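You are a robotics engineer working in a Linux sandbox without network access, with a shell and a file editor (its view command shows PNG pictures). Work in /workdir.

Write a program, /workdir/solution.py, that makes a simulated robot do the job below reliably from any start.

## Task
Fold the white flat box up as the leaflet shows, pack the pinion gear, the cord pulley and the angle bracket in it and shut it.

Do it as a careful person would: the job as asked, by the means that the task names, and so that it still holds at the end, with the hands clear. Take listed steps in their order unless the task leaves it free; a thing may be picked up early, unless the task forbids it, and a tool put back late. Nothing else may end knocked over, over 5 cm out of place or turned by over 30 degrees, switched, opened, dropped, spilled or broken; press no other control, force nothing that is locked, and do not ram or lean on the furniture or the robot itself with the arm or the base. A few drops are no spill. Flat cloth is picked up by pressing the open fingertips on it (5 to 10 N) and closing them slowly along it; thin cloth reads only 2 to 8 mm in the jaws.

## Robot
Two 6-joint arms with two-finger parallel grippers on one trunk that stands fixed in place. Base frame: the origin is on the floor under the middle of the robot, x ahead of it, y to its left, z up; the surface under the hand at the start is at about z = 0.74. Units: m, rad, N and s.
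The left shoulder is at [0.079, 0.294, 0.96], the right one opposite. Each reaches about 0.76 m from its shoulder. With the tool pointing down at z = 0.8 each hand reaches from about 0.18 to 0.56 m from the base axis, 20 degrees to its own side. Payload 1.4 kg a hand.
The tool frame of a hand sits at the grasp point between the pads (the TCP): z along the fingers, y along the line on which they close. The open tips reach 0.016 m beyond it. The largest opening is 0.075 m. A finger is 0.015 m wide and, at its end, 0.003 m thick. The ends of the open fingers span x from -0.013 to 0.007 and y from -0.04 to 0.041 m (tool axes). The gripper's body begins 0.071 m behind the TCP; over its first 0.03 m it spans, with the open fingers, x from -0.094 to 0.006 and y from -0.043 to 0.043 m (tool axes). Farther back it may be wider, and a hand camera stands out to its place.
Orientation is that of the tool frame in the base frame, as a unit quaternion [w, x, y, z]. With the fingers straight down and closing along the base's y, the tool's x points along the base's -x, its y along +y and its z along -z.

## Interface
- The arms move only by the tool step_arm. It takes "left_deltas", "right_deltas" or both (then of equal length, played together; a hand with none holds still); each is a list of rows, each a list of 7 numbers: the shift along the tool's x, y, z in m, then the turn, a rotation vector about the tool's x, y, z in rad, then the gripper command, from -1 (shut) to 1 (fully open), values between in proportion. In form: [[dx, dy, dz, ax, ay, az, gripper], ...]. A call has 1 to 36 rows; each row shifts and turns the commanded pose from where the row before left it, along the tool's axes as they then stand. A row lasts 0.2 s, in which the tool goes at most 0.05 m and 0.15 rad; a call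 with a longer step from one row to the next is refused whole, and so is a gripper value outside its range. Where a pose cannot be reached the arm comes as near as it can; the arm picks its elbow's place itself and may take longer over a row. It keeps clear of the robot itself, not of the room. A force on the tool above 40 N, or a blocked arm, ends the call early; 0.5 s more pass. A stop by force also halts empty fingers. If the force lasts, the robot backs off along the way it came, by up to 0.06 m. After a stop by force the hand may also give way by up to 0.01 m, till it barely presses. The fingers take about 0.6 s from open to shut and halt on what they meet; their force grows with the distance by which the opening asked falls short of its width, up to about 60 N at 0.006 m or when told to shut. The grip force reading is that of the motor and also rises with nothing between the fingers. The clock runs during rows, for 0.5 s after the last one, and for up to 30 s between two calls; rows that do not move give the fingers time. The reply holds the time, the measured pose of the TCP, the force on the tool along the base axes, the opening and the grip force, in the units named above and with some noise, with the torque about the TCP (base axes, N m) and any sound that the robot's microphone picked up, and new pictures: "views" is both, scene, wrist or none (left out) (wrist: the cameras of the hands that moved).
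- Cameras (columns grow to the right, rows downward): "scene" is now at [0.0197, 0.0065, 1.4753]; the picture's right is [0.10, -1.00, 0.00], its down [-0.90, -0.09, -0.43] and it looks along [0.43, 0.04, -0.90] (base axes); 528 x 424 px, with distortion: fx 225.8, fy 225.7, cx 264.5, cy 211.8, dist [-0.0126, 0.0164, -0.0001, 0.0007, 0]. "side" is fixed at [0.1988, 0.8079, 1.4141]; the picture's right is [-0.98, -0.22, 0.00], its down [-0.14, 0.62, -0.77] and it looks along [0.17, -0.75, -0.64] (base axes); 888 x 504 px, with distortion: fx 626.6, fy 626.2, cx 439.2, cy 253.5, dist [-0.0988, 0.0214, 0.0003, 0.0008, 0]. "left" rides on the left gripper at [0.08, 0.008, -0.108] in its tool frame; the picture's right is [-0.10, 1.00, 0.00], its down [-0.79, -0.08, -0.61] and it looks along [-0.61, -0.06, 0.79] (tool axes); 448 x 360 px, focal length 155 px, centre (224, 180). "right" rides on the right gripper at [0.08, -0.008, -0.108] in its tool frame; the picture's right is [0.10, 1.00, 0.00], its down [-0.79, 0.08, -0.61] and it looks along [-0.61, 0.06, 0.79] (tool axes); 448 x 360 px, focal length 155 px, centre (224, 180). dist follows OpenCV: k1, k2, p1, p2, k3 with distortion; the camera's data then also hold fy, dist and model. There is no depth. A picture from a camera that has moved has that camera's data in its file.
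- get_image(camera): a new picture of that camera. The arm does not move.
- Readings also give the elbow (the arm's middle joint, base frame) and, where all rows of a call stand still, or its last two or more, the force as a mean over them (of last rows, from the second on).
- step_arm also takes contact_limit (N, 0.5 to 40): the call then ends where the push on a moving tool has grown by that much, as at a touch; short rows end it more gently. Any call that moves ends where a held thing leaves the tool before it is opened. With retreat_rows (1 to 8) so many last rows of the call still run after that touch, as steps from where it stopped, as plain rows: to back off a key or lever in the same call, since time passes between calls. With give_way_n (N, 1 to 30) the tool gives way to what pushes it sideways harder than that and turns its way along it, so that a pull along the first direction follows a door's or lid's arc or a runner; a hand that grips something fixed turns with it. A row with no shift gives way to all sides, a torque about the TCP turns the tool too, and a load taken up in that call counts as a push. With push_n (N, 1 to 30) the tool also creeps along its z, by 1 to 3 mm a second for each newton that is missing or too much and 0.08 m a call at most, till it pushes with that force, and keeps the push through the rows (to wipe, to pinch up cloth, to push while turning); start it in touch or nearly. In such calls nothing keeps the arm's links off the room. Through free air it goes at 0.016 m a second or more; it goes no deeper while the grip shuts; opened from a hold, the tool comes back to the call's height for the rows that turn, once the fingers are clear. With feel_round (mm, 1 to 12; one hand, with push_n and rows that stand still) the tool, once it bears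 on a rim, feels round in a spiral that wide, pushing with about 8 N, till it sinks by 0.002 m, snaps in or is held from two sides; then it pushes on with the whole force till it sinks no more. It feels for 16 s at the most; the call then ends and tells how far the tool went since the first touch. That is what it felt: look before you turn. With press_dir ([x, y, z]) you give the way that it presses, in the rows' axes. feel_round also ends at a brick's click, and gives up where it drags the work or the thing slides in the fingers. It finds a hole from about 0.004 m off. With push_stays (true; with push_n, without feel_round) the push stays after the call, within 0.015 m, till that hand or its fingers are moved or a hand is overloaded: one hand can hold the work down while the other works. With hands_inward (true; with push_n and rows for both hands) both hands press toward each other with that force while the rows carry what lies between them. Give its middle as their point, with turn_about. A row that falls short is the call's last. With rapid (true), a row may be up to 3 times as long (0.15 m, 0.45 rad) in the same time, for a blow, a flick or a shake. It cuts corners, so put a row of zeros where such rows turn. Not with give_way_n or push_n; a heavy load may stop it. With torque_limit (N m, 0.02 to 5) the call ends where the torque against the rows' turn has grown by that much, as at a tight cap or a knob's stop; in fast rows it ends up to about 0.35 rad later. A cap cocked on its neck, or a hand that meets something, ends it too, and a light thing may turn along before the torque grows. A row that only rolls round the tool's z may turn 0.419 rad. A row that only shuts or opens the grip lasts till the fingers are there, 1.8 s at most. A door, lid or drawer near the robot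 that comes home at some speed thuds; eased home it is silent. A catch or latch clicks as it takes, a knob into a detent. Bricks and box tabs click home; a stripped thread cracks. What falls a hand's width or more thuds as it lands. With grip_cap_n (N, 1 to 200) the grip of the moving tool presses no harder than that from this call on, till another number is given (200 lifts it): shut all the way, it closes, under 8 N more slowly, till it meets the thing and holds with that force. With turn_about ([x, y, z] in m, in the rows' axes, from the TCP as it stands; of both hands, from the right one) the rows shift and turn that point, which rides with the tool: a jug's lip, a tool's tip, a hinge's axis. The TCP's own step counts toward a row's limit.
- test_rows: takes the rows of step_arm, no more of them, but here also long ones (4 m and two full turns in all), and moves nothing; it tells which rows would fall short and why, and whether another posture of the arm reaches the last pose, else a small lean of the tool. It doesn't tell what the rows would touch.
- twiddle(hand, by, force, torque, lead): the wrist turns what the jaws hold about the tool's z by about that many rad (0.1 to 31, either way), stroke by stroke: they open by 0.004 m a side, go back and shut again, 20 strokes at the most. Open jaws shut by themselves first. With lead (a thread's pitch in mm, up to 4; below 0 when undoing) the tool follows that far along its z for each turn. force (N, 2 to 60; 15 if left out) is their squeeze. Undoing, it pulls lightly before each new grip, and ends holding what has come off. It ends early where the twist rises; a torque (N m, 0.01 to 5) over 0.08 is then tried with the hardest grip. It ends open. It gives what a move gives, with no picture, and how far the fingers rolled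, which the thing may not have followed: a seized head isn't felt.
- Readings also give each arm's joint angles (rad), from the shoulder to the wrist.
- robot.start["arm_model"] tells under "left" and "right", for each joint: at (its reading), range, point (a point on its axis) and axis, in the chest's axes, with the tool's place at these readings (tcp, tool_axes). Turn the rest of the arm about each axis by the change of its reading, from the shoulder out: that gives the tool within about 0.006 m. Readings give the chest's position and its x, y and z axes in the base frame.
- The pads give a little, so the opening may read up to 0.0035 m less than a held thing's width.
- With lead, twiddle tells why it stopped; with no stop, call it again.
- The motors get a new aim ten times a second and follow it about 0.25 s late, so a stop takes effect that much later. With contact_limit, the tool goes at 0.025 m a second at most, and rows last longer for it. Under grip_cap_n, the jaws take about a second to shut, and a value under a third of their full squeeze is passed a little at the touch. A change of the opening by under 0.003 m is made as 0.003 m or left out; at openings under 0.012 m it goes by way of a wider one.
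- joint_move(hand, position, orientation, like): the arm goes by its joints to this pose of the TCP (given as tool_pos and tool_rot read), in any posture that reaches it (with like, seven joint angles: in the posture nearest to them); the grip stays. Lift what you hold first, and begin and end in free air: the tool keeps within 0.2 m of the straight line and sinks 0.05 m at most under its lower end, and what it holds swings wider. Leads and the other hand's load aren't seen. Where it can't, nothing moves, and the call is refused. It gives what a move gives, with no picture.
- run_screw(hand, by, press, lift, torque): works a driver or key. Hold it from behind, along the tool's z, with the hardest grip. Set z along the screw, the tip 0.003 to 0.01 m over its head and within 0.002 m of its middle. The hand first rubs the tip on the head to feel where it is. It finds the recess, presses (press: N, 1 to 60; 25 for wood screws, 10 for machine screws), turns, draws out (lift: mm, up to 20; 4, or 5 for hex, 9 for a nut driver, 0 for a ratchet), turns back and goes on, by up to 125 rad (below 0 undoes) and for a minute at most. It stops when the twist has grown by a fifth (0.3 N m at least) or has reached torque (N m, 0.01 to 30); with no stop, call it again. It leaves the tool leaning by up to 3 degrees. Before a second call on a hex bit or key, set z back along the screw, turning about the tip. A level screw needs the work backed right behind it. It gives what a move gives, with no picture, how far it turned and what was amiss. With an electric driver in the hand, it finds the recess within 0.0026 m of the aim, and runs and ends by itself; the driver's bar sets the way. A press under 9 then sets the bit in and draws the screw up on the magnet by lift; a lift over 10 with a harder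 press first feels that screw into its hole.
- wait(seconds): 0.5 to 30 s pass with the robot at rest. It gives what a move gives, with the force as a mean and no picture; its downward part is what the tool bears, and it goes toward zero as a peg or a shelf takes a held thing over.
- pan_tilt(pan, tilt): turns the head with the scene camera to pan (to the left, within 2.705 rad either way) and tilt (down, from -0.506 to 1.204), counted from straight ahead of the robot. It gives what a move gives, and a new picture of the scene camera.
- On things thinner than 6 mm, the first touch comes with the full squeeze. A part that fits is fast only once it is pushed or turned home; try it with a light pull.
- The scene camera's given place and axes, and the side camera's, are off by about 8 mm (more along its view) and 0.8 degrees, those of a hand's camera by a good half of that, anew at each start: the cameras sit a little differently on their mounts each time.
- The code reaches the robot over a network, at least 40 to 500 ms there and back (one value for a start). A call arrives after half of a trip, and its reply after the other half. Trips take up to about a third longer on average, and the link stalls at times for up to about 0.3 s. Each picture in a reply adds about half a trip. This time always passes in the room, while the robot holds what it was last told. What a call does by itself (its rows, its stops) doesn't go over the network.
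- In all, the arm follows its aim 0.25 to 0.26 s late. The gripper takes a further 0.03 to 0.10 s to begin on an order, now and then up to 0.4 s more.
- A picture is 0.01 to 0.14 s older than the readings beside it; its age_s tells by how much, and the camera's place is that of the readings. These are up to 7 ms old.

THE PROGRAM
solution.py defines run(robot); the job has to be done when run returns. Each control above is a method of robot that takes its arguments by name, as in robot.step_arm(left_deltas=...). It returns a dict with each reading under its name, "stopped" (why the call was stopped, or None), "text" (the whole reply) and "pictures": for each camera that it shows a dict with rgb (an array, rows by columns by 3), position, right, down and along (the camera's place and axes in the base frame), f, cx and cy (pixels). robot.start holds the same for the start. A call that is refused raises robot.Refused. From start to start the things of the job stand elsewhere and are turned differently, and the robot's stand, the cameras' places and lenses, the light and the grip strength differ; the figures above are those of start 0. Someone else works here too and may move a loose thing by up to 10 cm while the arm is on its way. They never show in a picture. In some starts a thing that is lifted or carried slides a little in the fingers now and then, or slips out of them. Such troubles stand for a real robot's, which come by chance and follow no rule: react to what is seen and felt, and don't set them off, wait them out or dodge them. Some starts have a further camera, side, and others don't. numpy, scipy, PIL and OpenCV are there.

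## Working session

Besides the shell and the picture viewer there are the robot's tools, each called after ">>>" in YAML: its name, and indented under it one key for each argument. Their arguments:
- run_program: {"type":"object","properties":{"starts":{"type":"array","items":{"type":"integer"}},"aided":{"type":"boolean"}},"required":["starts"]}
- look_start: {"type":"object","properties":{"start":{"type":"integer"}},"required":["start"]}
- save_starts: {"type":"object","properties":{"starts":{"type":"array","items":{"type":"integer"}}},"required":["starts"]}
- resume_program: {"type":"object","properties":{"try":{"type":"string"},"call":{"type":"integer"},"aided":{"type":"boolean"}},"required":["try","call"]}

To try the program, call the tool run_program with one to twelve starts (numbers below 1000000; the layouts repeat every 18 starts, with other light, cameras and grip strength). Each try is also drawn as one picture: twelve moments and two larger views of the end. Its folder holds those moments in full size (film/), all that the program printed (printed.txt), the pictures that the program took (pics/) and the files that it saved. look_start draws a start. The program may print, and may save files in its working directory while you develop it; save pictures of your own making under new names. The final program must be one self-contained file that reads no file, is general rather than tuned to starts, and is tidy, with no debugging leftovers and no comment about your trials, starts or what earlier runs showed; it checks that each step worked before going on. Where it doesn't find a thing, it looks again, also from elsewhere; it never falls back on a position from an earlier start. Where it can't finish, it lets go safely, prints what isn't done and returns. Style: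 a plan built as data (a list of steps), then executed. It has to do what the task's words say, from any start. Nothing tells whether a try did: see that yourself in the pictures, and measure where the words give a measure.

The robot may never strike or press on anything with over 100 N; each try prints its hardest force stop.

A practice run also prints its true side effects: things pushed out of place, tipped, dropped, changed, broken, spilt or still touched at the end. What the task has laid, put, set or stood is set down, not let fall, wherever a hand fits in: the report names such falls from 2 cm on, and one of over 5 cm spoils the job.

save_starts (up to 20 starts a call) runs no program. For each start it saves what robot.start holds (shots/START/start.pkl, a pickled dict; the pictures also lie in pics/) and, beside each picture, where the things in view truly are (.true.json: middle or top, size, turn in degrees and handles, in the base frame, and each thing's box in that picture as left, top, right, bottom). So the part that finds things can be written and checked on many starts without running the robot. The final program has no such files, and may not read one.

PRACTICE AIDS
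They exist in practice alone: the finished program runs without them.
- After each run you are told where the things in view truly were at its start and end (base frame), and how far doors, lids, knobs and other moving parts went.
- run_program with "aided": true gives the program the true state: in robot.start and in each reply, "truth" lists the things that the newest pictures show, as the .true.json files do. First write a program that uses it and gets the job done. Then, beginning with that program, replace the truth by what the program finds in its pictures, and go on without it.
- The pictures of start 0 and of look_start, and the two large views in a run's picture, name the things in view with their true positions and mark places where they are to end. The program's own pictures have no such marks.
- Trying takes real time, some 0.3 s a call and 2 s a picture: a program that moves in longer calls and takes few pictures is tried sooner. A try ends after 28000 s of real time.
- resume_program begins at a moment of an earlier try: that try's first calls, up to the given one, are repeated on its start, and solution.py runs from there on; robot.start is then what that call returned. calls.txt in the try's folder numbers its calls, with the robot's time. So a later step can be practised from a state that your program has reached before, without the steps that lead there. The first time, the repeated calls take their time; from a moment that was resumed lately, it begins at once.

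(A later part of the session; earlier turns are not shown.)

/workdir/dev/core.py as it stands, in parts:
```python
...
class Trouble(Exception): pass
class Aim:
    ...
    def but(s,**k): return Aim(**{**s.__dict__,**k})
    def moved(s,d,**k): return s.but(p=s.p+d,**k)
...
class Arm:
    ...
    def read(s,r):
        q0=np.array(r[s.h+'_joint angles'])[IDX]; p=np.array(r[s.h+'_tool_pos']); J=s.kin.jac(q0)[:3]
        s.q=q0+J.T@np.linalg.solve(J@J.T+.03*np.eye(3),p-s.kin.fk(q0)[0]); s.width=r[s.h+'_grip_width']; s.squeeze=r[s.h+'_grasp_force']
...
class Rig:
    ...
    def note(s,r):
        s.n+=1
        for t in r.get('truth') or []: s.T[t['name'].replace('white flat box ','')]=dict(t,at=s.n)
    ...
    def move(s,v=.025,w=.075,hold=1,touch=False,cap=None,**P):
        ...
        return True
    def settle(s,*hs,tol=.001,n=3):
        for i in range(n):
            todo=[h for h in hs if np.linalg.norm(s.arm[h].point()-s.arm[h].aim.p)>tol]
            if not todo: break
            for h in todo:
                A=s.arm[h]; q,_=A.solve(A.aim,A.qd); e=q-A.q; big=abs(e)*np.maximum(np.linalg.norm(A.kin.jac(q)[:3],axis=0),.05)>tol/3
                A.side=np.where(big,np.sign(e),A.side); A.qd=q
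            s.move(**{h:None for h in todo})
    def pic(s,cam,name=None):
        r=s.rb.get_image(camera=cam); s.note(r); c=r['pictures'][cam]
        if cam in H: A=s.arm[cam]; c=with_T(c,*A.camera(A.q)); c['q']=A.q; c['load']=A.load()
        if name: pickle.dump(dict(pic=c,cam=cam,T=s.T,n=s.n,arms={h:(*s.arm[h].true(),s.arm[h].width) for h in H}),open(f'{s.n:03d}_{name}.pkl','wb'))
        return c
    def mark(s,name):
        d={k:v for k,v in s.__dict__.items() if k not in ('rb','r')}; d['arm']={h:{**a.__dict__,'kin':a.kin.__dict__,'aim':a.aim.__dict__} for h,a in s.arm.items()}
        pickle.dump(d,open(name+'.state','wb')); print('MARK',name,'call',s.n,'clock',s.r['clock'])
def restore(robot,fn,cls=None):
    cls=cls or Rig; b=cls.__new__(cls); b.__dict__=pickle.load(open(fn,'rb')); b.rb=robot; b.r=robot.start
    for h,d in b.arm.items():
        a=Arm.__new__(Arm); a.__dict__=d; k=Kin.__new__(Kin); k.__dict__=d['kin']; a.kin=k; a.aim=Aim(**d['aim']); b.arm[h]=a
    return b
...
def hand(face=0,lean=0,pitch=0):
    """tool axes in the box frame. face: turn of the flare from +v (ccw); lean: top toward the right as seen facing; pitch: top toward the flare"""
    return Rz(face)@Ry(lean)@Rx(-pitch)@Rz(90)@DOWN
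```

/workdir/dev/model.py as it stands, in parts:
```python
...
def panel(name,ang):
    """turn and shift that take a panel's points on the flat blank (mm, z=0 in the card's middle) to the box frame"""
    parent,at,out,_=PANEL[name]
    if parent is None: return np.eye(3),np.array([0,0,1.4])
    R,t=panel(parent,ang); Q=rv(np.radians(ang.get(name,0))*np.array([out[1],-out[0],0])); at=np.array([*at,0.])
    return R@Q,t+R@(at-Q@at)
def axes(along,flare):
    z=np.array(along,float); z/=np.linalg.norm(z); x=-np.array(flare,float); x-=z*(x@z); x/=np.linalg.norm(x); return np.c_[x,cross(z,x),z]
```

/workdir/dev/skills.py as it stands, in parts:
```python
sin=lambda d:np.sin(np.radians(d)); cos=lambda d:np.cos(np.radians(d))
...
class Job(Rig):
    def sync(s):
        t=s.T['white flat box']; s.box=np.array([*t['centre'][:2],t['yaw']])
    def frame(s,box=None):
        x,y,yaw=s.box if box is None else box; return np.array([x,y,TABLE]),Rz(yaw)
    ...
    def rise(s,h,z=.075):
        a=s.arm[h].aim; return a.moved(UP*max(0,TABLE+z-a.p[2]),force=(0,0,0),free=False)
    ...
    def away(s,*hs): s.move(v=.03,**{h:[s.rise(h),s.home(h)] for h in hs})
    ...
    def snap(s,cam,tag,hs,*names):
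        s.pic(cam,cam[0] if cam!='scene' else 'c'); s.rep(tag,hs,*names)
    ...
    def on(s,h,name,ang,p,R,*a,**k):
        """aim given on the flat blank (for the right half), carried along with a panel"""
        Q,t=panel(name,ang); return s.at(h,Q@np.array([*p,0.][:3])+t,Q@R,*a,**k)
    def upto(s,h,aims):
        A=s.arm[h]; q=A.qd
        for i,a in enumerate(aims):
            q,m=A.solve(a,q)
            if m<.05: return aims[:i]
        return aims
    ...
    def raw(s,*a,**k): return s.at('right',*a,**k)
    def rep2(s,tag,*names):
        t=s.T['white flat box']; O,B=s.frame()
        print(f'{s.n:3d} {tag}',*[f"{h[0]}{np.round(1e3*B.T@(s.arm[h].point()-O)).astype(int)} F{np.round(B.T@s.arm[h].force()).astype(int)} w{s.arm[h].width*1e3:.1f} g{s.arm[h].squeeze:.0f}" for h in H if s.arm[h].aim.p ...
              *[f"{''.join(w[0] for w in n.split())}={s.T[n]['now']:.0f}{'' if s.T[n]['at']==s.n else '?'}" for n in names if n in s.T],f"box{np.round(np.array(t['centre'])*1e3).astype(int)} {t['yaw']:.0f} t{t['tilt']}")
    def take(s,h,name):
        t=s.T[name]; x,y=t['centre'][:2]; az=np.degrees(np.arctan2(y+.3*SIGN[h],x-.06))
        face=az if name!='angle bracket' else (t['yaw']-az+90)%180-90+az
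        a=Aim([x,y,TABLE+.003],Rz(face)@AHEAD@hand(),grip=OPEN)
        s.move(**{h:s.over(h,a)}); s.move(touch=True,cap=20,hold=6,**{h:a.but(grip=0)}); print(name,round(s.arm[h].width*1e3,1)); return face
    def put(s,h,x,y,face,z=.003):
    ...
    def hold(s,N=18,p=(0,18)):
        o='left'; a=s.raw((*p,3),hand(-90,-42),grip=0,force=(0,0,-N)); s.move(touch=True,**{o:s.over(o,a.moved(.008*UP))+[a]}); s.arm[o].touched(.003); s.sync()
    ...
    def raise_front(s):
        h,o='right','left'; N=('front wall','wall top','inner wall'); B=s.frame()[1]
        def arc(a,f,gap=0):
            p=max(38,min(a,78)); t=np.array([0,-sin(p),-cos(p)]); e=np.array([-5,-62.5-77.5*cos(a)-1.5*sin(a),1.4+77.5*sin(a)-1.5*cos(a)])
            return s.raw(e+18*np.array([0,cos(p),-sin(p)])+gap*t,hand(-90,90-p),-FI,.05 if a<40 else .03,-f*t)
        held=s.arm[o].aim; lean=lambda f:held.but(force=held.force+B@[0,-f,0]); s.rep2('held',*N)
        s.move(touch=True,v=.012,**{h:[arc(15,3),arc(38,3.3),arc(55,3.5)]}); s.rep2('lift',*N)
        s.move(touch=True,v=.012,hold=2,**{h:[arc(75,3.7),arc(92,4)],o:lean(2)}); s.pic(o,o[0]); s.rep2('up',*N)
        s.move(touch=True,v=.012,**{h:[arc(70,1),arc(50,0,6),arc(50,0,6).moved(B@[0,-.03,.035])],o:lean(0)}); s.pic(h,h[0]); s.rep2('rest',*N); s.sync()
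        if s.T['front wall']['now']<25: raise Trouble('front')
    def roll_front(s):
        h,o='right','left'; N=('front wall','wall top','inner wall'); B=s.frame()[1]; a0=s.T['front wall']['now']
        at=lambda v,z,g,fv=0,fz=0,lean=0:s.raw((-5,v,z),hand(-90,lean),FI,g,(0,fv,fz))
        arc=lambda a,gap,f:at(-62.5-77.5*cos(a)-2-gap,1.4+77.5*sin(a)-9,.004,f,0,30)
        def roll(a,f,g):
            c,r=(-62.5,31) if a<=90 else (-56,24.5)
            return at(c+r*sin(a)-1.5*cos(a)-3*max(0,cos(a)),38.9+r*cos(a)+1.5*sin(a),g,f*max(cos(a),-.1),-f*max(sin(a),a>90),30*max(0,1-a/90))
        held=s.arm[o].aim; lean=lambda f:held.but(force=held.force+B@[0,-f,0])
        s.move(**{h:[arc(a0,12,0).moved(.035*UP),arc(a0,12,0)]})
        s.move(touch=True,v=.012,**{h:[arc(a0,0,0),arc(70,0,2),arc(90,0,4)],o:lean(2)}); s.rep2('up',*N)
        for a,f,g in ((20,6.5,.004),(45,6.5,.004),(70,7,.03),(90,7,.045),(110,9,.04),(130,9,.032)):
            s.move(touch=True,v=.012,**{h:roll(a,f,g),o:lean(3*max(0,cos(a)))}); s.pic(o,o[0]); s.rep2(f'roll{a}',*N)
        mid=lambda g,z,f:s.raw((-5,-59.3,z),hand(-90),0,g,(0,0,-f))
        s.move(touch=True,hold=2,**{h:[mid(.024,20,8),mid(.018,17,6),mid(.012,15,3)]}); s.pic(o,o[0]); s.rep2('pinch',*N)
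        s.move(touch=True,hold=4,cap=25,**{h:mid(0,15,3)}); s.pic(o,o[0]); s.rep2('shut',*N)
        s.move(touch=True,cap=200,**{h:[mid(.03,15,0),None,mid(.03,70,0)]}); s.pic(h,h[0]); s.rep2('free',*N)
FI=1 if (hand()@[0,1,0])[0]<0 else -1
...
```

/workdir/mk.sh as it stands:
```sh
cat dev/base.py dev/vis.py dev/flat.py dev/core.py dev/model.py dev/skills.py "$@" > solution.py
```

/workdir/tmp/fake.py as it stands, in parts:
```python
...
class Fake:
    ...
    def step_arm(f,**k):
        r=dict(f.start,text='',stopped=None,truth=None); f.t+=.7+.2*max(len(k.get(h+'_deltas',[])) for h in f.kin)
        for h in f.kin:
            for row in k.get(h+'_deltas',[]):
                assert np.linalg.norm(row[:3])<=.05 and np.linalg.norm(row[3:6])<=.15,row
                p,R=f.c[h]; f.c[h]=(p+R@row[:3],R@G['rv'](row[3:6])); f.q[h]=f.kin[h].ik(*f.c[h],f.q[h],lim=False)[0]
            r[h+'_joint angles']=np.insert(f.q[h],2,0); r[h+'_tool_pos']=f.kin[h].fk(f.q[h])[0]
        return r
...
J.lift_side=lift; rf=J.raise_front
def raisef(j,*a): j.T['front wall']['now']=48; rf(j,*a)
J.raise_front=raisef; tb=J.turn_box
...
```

```bash
cd /workdir
python3 - <<'E'
s=open('dev/skills.py').read()
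i=s.index("        s.move(touch=True,v=.012,**{h:[arc(70,1),arc(50,0,6)"); j=s.index("        mid=lambda g,z,f:")
s=s[:i]+'''        R=axes((0,1,0),(1,0,0)); at=lambda a,b,g=0,f=0,v=-121:s.on(h,'inner wall',{'front wall':a,'wall top':b/2,'inner wall':b/2},(-5,v),R,0,g,(0,0,-f))
        s.move(touch=True,v=.012,hold=2,**{h:[arc(72,1.5),at(55,3,.014),at(50,3),None],o:lean(0)}); s.rep2('pinched',*N)
        s.move(**{o:s.rise(o,.06)}); s.hold(12,(0,112))
        way=s.upto(h,[at(45,20,0,6)]+[at(38,b,0,8) for b in range(45,126,5)]); print('to',40+5*(len(way)-1))
        s.move(touch=True,w=.12,hold=3,**{h:way[:-1:4]+way[-1:]}); s.rep2('hem',*N); s.pic(o,'l'); s.rep2('hem',*N)
        s.move(touch=True,w=.12,**{h:[at(42,80,0,4),at(47,52),at(47,52,.028),None,at(47,52,.028,0,-160)]}); s.pic(h,h[0]); s.rep2('rest',*N); s.sync()
        if s.T['front wall']['now']<25: raise Trouble('front')
    def roll_front(s):
        h,o='right','left'; N=('front wall','wall top','inner wall','left front ear'); B=s.frame()[1]; a0,b0,c0=(s.T[n]['now'] for n in N[:3])
        def at(a,b,c,g,fv=0,fz=0,lean=15,gap=0,v=-131):
            Q,t=panel('inner wall',dict(zip(N,(a,b,c)))); p=Q@[-5,v,-1.5-gap]+t; p[1]-=3*max(0,sin(a+b+c))
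            return s.raw(p,hand(-90,lean),FI,g,(0,fv,fz))
        s.move(**{h:[at(a0,b0,c0,.004,gap=12,lean=25).moved(.03*UP),at(a0,b0,c0,.004,gap=12,lean=25)]})
        s.move(touch=True,v=.012,**{h:[at(a0,b0,c0,.004,lean=25),at(70,b0+8,c0+8,.004,1.5,-1,25),at(82,b0+18,c0+15,.02,1,-3,20)]}); s.pic(o,o[0]); s.rep2('up',*N)
        for b,c,g,fv,fz in ((55,45,.042,-.5,-6),(70,50,.04,-2,-8),(80,58,.034,-2,-9),(88,65,.026,-1,-9)):
            s.move(touch=True,v=.012,**{h:at(84,b,c,g,fv,fz,15 if b<75 else 5)}); s.pic(o,o[0]); s.rep2(f'roll{b+c}',*N)
'''+s[j:]
s=s.replace("""s.move(touch=True,hold=4,cap=25,**{h:mid(0,15,3)}); s.pic(o,o[0]); s.rep2('shut',*N)""","""s.grip(h,0,25); s.pic(o,o[0]); s.rep2('shut',*N)""")
s=s.replace("[mid(.024,20,8),mid(.018,17,6),mid(.012,15,3)]","[mid(.02,17,8),mid(.014,15,5)]")
s=s.replace("s.move(touch=True,cap=20,hold=6,**{h:a.but(grip=0)})","s.grip(h,0,20)")
open('dev/skills.py','w').write(s)
s=open('dev/core.py').read()
s=s.replace("    def settle(s,","""    def grip(s,h,g,cap=None):
        A=s.arm[h]; A.aim=A.aim.but(grip=g); row=[0.]*6+[g/.0375-1]
        r=s.r=s.rb.step_arm(**{h+'_deltas':[row,row]},**({'grip_cap_n':cap} if cap else {})); s.note(r)
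        for k in H: s.arm[k].read(r)
        return A.width
    def settle(s,""")
open('dev/core.py','w').write(s)
E
cat > tmp/e2.py <<'E'
def run(robot):
    s=restore(robot,'/workdir/runs/023_start5/under.state',Job)
    s.raise_front(); s.mark('raised')
    s.roll_front(); s.away('right'); s.away('left'); s.snap('scene','front',(),'left side','right side'); s.mark('front')
E
sed -i "s/def raisef(j,\*a): j.T\['front wall'\]\['now'\]=48/def raisef(j,*a): j.T['front wall']['now']=48; j.T['wall top']['now']=j.T['inner wall']['now']=25/" tmp/fake.py
sh mk.sh tmp/e2.py && python3 tmp/fake.py 5
```

```text
to 90
fake ok 41 s
```

```bash
cd /workdir && python3 - <<'E'
s=open('dev/skills.py').read()
s=s.replace("[at(45,20,0,6)]+[at(38,b,0,8) for b in range(45,126,5)]","[at(35,20,0,7)]+[at(max(12,40-b/3),b,0,9.5) for b in range(45,136,5)]").replace("[at(42,80,0,4),at(47,52)","[at(25,85,0,5),at(45,55)").replace("at(47,52,.028)","at(45,55,.028)").replace("at(47,52,.028,0,-160)","at(45,55,.028,0,-160)")
open('dev/skills.py','w').write(s)
E
sh mk.sh tmp/e2.py && python3 tmp/fake.py 5
```

```text
to 120
fake ok 41 s
```

>>> resume_program:
  try: "023_start5"
  call: 114
  aided: true

```text
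start 5: the program ran to its end; ended at 303 s after 30 calls; force stops 0; side effects: none; picture: runs/024_start5/film.png
truly, at the start (base frame, m): white flat box middle [0.326, -0.022, 0.741], turned -68.0 degrees; pinion gear middle [0.318, 0.199, 0.751], turned 121.0 degrees; white flat box inside top [0.327, -0.022, 0.743], turned -68.0 degrees; cord pulley middle [0.202, -0.224, 0.75], turned 76.0 degrees; angle bracket middle [0.3, -0.235, 0.751], turned 76.0 degrees; white flat box left side middle [0.286, 0.075, 0.741], turned to 0.0 degrees (shut 90.0, open 0.0); white flat box left back ear middle [0.361, 0.105, 0.741], turned to 0.0 degrees (shut 90.0, open 0.0); white flat box right front ear middle [0.289, -0.15, 0.741], turned to 0.0 degrees (shut 90.0, open 0.0); white flat box back wall middle [0.401, 0.008, 0.741], turned to -0.0 degrees (shut 90.0, open 0.0); white flat box left front ear middle [0.21, 0.044, 0.741], turned to 0.0 degrees (shut 90.0, open 0.0); white flat box left lid wing middle [0.438, 0.126, 0.741], turned to 0.0 degrees (shut 90.0, open 0.0); white flat box right side middle [0.365, -0.12, 0.741], turned to 0.0 degrees (shut 90.0, open 0.0); white flat box lid middle [0.472, 0.037, 0.741], turned to -0.0 degrees (shut 90.0, open 0.0); white flat box front wall middle [0.25, -0.053, 0.741], turned to -0.0 degrees (shut 90.0, open 0.0); white flat box wall top middle [0.23, -0.061, 0.741], turned to -0.0 degrees (shut 90.0, open 0.0); white flat box right back ear middle [0.44, -0.089, 0.741], turned to 0.0 degrees (shut 90.0, open 0.0)
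truly, at the end (base frame, m): white flat box middle [0.37, -0.023, 0.742], turned 0.0 degrees; pinion gear middle [0.332, 0.37, 0.751], turned 121.0 degrees; white flat box inside top [0.37, -0.022, 0.743], turned 0.0 degrees; cord pulley middle [0.202, -0.224, 0.75], turned 76.0 degrees; angle bracket middle [0.3, -0.235, 0.751], turned 76.0 degrees; white flat box lid flap middle [0.371, 0.205, 0.742], turned to 0.2 degrees (shut 90.0, open 0.0); white flat box inner wall middle [0.37, -0.125, 0.779], turned to 65.0 degrees (shut 90.0, open 0.0); white flat box wall top middle [0.37, -0.122, 0.76], turned to 0.3 degrees (shut 90.0, open 0.0); white flat box left lid wing middle [0.275, 0.137, 0.742], turned to 0.1 degrees (shut 90.0, open 0.0); white flat box left front ear middle [0.298, -0.091, 0.765], turned to 68.5 degrees (shut 90.0, open 0.0); white flat box lid middle [0.37, 0.134, 0.741], turned to 0.0 degrees (shut 90.0, open 0.0); white flat box front wall middle [0.37, -0.103, 0.75], turned to 26.7 degrees (shut 90.0, open 0.0); white flat box right front ear middle [0.441, -0.088, 0.766], turned to 77.0 degrees (shut 90.0, open 0.0); white flat box right lid wing middle [0.466, 0.136, 0.742], turned to 0.2 degrees (shut 90.0, open 0.0); white flat box left back ear middle [0.298, 0.041, 0.765], turned to 75.9 degrees (shut 90.0, open 0.0); white flat box back wall middle [0.37, 0.058, 0.742], turned to -0.1 degrees (shut 90.0, open 0.0)
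truly, parts that move: white flat box left side turns from 90 (shut) to 0 (open) degrees: 0 at the start, 0 to 78.8 on the way, 73.1 at the end; white flat box left back ear turns from 90 (shut) to 0 (open) degrees: 0 at the start, 0 to 75.9 on the way, 75.9 at the end; white flat box right front ear turns from 90 (shut) to 0 (open) degrees: 0 at the start, 0 to 105.9 on the way, 77 at the end; white flat box back wall turns from 90 (shut) to 0 (open) degrees: -0 at the start, -0.1 to 5.8 on the way, -0.1 at the end; white flat box left front ear turns from 90 (shut) to 0 (open) degrees: 0 at the start, 0 to 102.6 on the way, 68.5 at the end; white flat box left lid wing turns from 90 (shut) to 0 (open) degrees: 0 at the start, 0 to 0.1 on the way, 0.1 at the end; white flat box right side turns from 90 (shut) to 0 (open) degrees: 0 at the start, 0 to 74.7 on the way, 72.4 at the end; white flat box lid turns from 90 (shut) to 0 (open) degrees: -0 at the start, -0 to 6.5 on the way, 0 at the end
114 held l[-2 17  3] F[  0   0 -17] w0.0 g41 r[  -5 -127    2] F[ 0  1 -1] w50.0 g0 fw=7 wt=3 iw=2 box[370 -26 742] 0 t0
115 lift l[-2 17  3] F[  0   0 -17] w0.0 g40 r[ -5 -93  52] F[-1  2  0] w30.2 g1 fw=56 wt=7 iw=5 box[370 -26 741] -1 t0
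117 up l[-2 17  3] F[  1  -1 -15] w0.0 g41 r[ -4 -53  63] F[ 0  4 -2] w30.2 g2 fw=94 wt=6 iw=5 box[371 -26 741] -1 t0
118 pinched l[-1 17  3] F[  0   1 -15] w0.0 g41 r[  -4 -100   47] F[0 0 0] w2.2 g54 fw=52 wt=1 iw=1 box[371 -26 741] -1 t0
   dz 2.0
to 120
121 hem l[  0 115   3] F[  0  -1 -12] w0.0 g41 r[ -7 -94  13] F[ 0  2 -5] w2.2 g54 fw=-0 wt=8 iw=124 box[370 -25 742] 0 t0
122 hem l[  0 115   3] F[  0  -1 -12] w0.0 g41 r[ -7 -94  13] F[ 0  2 -5] w2.2 g54 fw=-0 wt=8 iw=124 box[370 -25 742] 0 t0
124 rest l[ -1 115   3] F[  0  -1 -12] w0.0 g41 r[ -6 -83  84] F[0 1 4] w28.1 g0 fw=27 wt=1 iw=65 box[370 -25 742] 0 t0
MARK raised call 124 clock 275.4
127 up l[ -1 115   3] F[  0  -1 -12] w0.0 g40 r[ -6 -49  52] F[ 0  5 -9] w20.2 g0 fw=60 wt=6 iw=98 lfe=77 box[370 -25 742] 0 t0
129 roll100 l[ -1 115   3] F[  0   0 -12] w0.0 g41 r[ -8 -62  25] F[-1  3 -3] w42.1 g2 fw=6 wt=3 iw=88 lfe=68 box[370 -25 742] 0 t0
131 roll120 l[ -1 115   3] F[  0   0 -12] w0.0 g41 r[-16 -70   8] F[-1  2 -6] w38.9 g0 fw=16 wt=1 iw=65 lfe=68 box[370 -25 742] 0 t0
133 roll138 l[ -1 115   3] F[  0  -1 -12] w0.0 g41 r[-20 -71   6] F[ 0  1 -5] w33.1 g2 fw=19 wt=2 iw=68 lfe=68 box[370 -25 742] 0 t0
135 roll153 l[ -1 115   3] F[  0  -1 -12] w0.0 g41 r[-20 -76   9] F[ 0  3 -9] w27.7 g6 fw=21 wt=4 iw=72 lfe=68 box[370 -25 742] 0 t0
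137 pinch l[ -1 115   3] F[  0  -1 -13] w0.0 g41 r[-20 -90  18] F[ 0  4 -9] w16.2 g14 fw=34 wt=9 iw=74 lfe=68 box[370 -25 742] 0 t0
139 shut l[ -1 115   3] F[  0  -1 -13] w0.0 g41 r[-20 -90  19] F[  0   4 -10] w14.8 g21 fw=35 wt=11 iw=74 lfe=68 box[370 -25 742] 0 t0
141 free l[ -1 114   3] F[  0  -1 -13] w0.0 g41 r[ -8 -70  67] F[0 2 3] w29.9 g1 fw=41 wt=0 iw=65 lfe=68 box[371 -23 759] 0 t12
144 front left side=73? right side=72? box[370 -23 742] 0 t0
MARK front call 144 clock 302.6
```

```bash
cd /workdir
python3 - <<'E'
s=open('dev/skills.py').read()
i=s.index("    def roll_front(s):"); j=s.index("        mid=lambda g,z,f:")
s=s[:i]+'''    def roll_front(s):
        h,o='right','left'; N=('front wall','wall top','inner wall','left front ear'); B=s.frame()[1]; a0=s.T[N[0]]['now']
        def near(a,f,g=.046,back=0):
            out=1.5+11*np.tan(np.radians(max(0,40-a))); n=np.array([0,sin(a),cos(a)])
            return s.raw(np.array([-5,-62.5-33*cos(a),1.4+33*sin(a)])-out*n+back*np.array([0,-sin(50),cos(50)]),hand(-90,50),-FI,g,f*n)
        far=lambda v,z,lean,g,fv,fz:s.raw((-5,v,z),hand(-90,lean),FI,g*1e-3,(0,fv,fz))
        s.move(**{h:[s.rise(h,.1),near(a0-12,0,.052,50).but(free=True)],o:s.rise(o,.06)}); s.hold()
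        held=s.arm[o].aim; lean=lambda f:held.but(force=held.force+B@[0,-f,0])
        s.move(touch=True,v=.012,**{h:[near(a0-12,0,.052),near(a0+5,1,.05),near(55,3,.05),near(72,4.3,.048),near(87,5,.044)],o:[None,lean(2)]}); s.pic(o,o[0]); s.rep2('up',*N)
        for step in ((-41,58,45,34,4.5,-1),(-39,48,28,30,2,-4),(-38,41,14,28,-.5,-7),(-39,33,5,26,-1,-9),(-43,24,0,22,0,-9)):
            s.move(touch=True,v=.012,**{h:far(*step),o:lean(max(0,step[4]/2))}); s.pic(o,o[0]); s.rep2(f'roll{step[1]}',*N)
'''+s[j:]
s=s.replace("[mid(.02,17,8),mid(.014,15,5)]","[mid(.018,17,8),mid(.013,15,5)]")
open('dev/skills.py','w').write(s)
s=open('tmp/fake.py').read()
s=s.replace("j.T['front wall']['now']=48; j.T['wall top']['now']=j.T['inner wall']['now']=25","j.T['front wall']['now']=27")
open('tmp/fake.py','w').write(s)
E
cat > tmp/e2.py <<'E'
def run(robot):
    s=restore(robot,'/workdir/runs/024_start5/raised.state',Job)
    s.roll_front(); s.away('right'); s.away('left'); s.snap('scene','front',(),'left side','right side'); s.mark('front')
E
sh mk.sh tmp/e2.py && python3 tmp/fake.py 5
```

```text
fake ok 29 s
```

```bash
cd /workdir && ls dev tmp | head -100 && wc -l dev/*.py && cat mk.sh
```

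```text
dev:
arm.py
base.py
core.py
flat.py
model.py
mot.py
sheet.py
skills.py
vis.py

tmp:
a.png
b.png
cal.pkl
cal1.py
cal2.py
cal3.py
e1.py
e2.py
fake.py
fk
geo.py
med.npy
reach.py
s1.png
s2.png
t.py
  145 dev/arm.py
   48 dev/base.py
  159 dev/core.py
   45 dev/flat.py
   22 dev/model.py
   52 dev/mot.py
   16 dev/sheet.py
  171 dev/skills.py
   20 dev/vis.py
  678 total
cat dev/base.py dev/vis.py dev/flat.py dev/core.py dev/model.py dev/skills.py "$@" > solution.py
```

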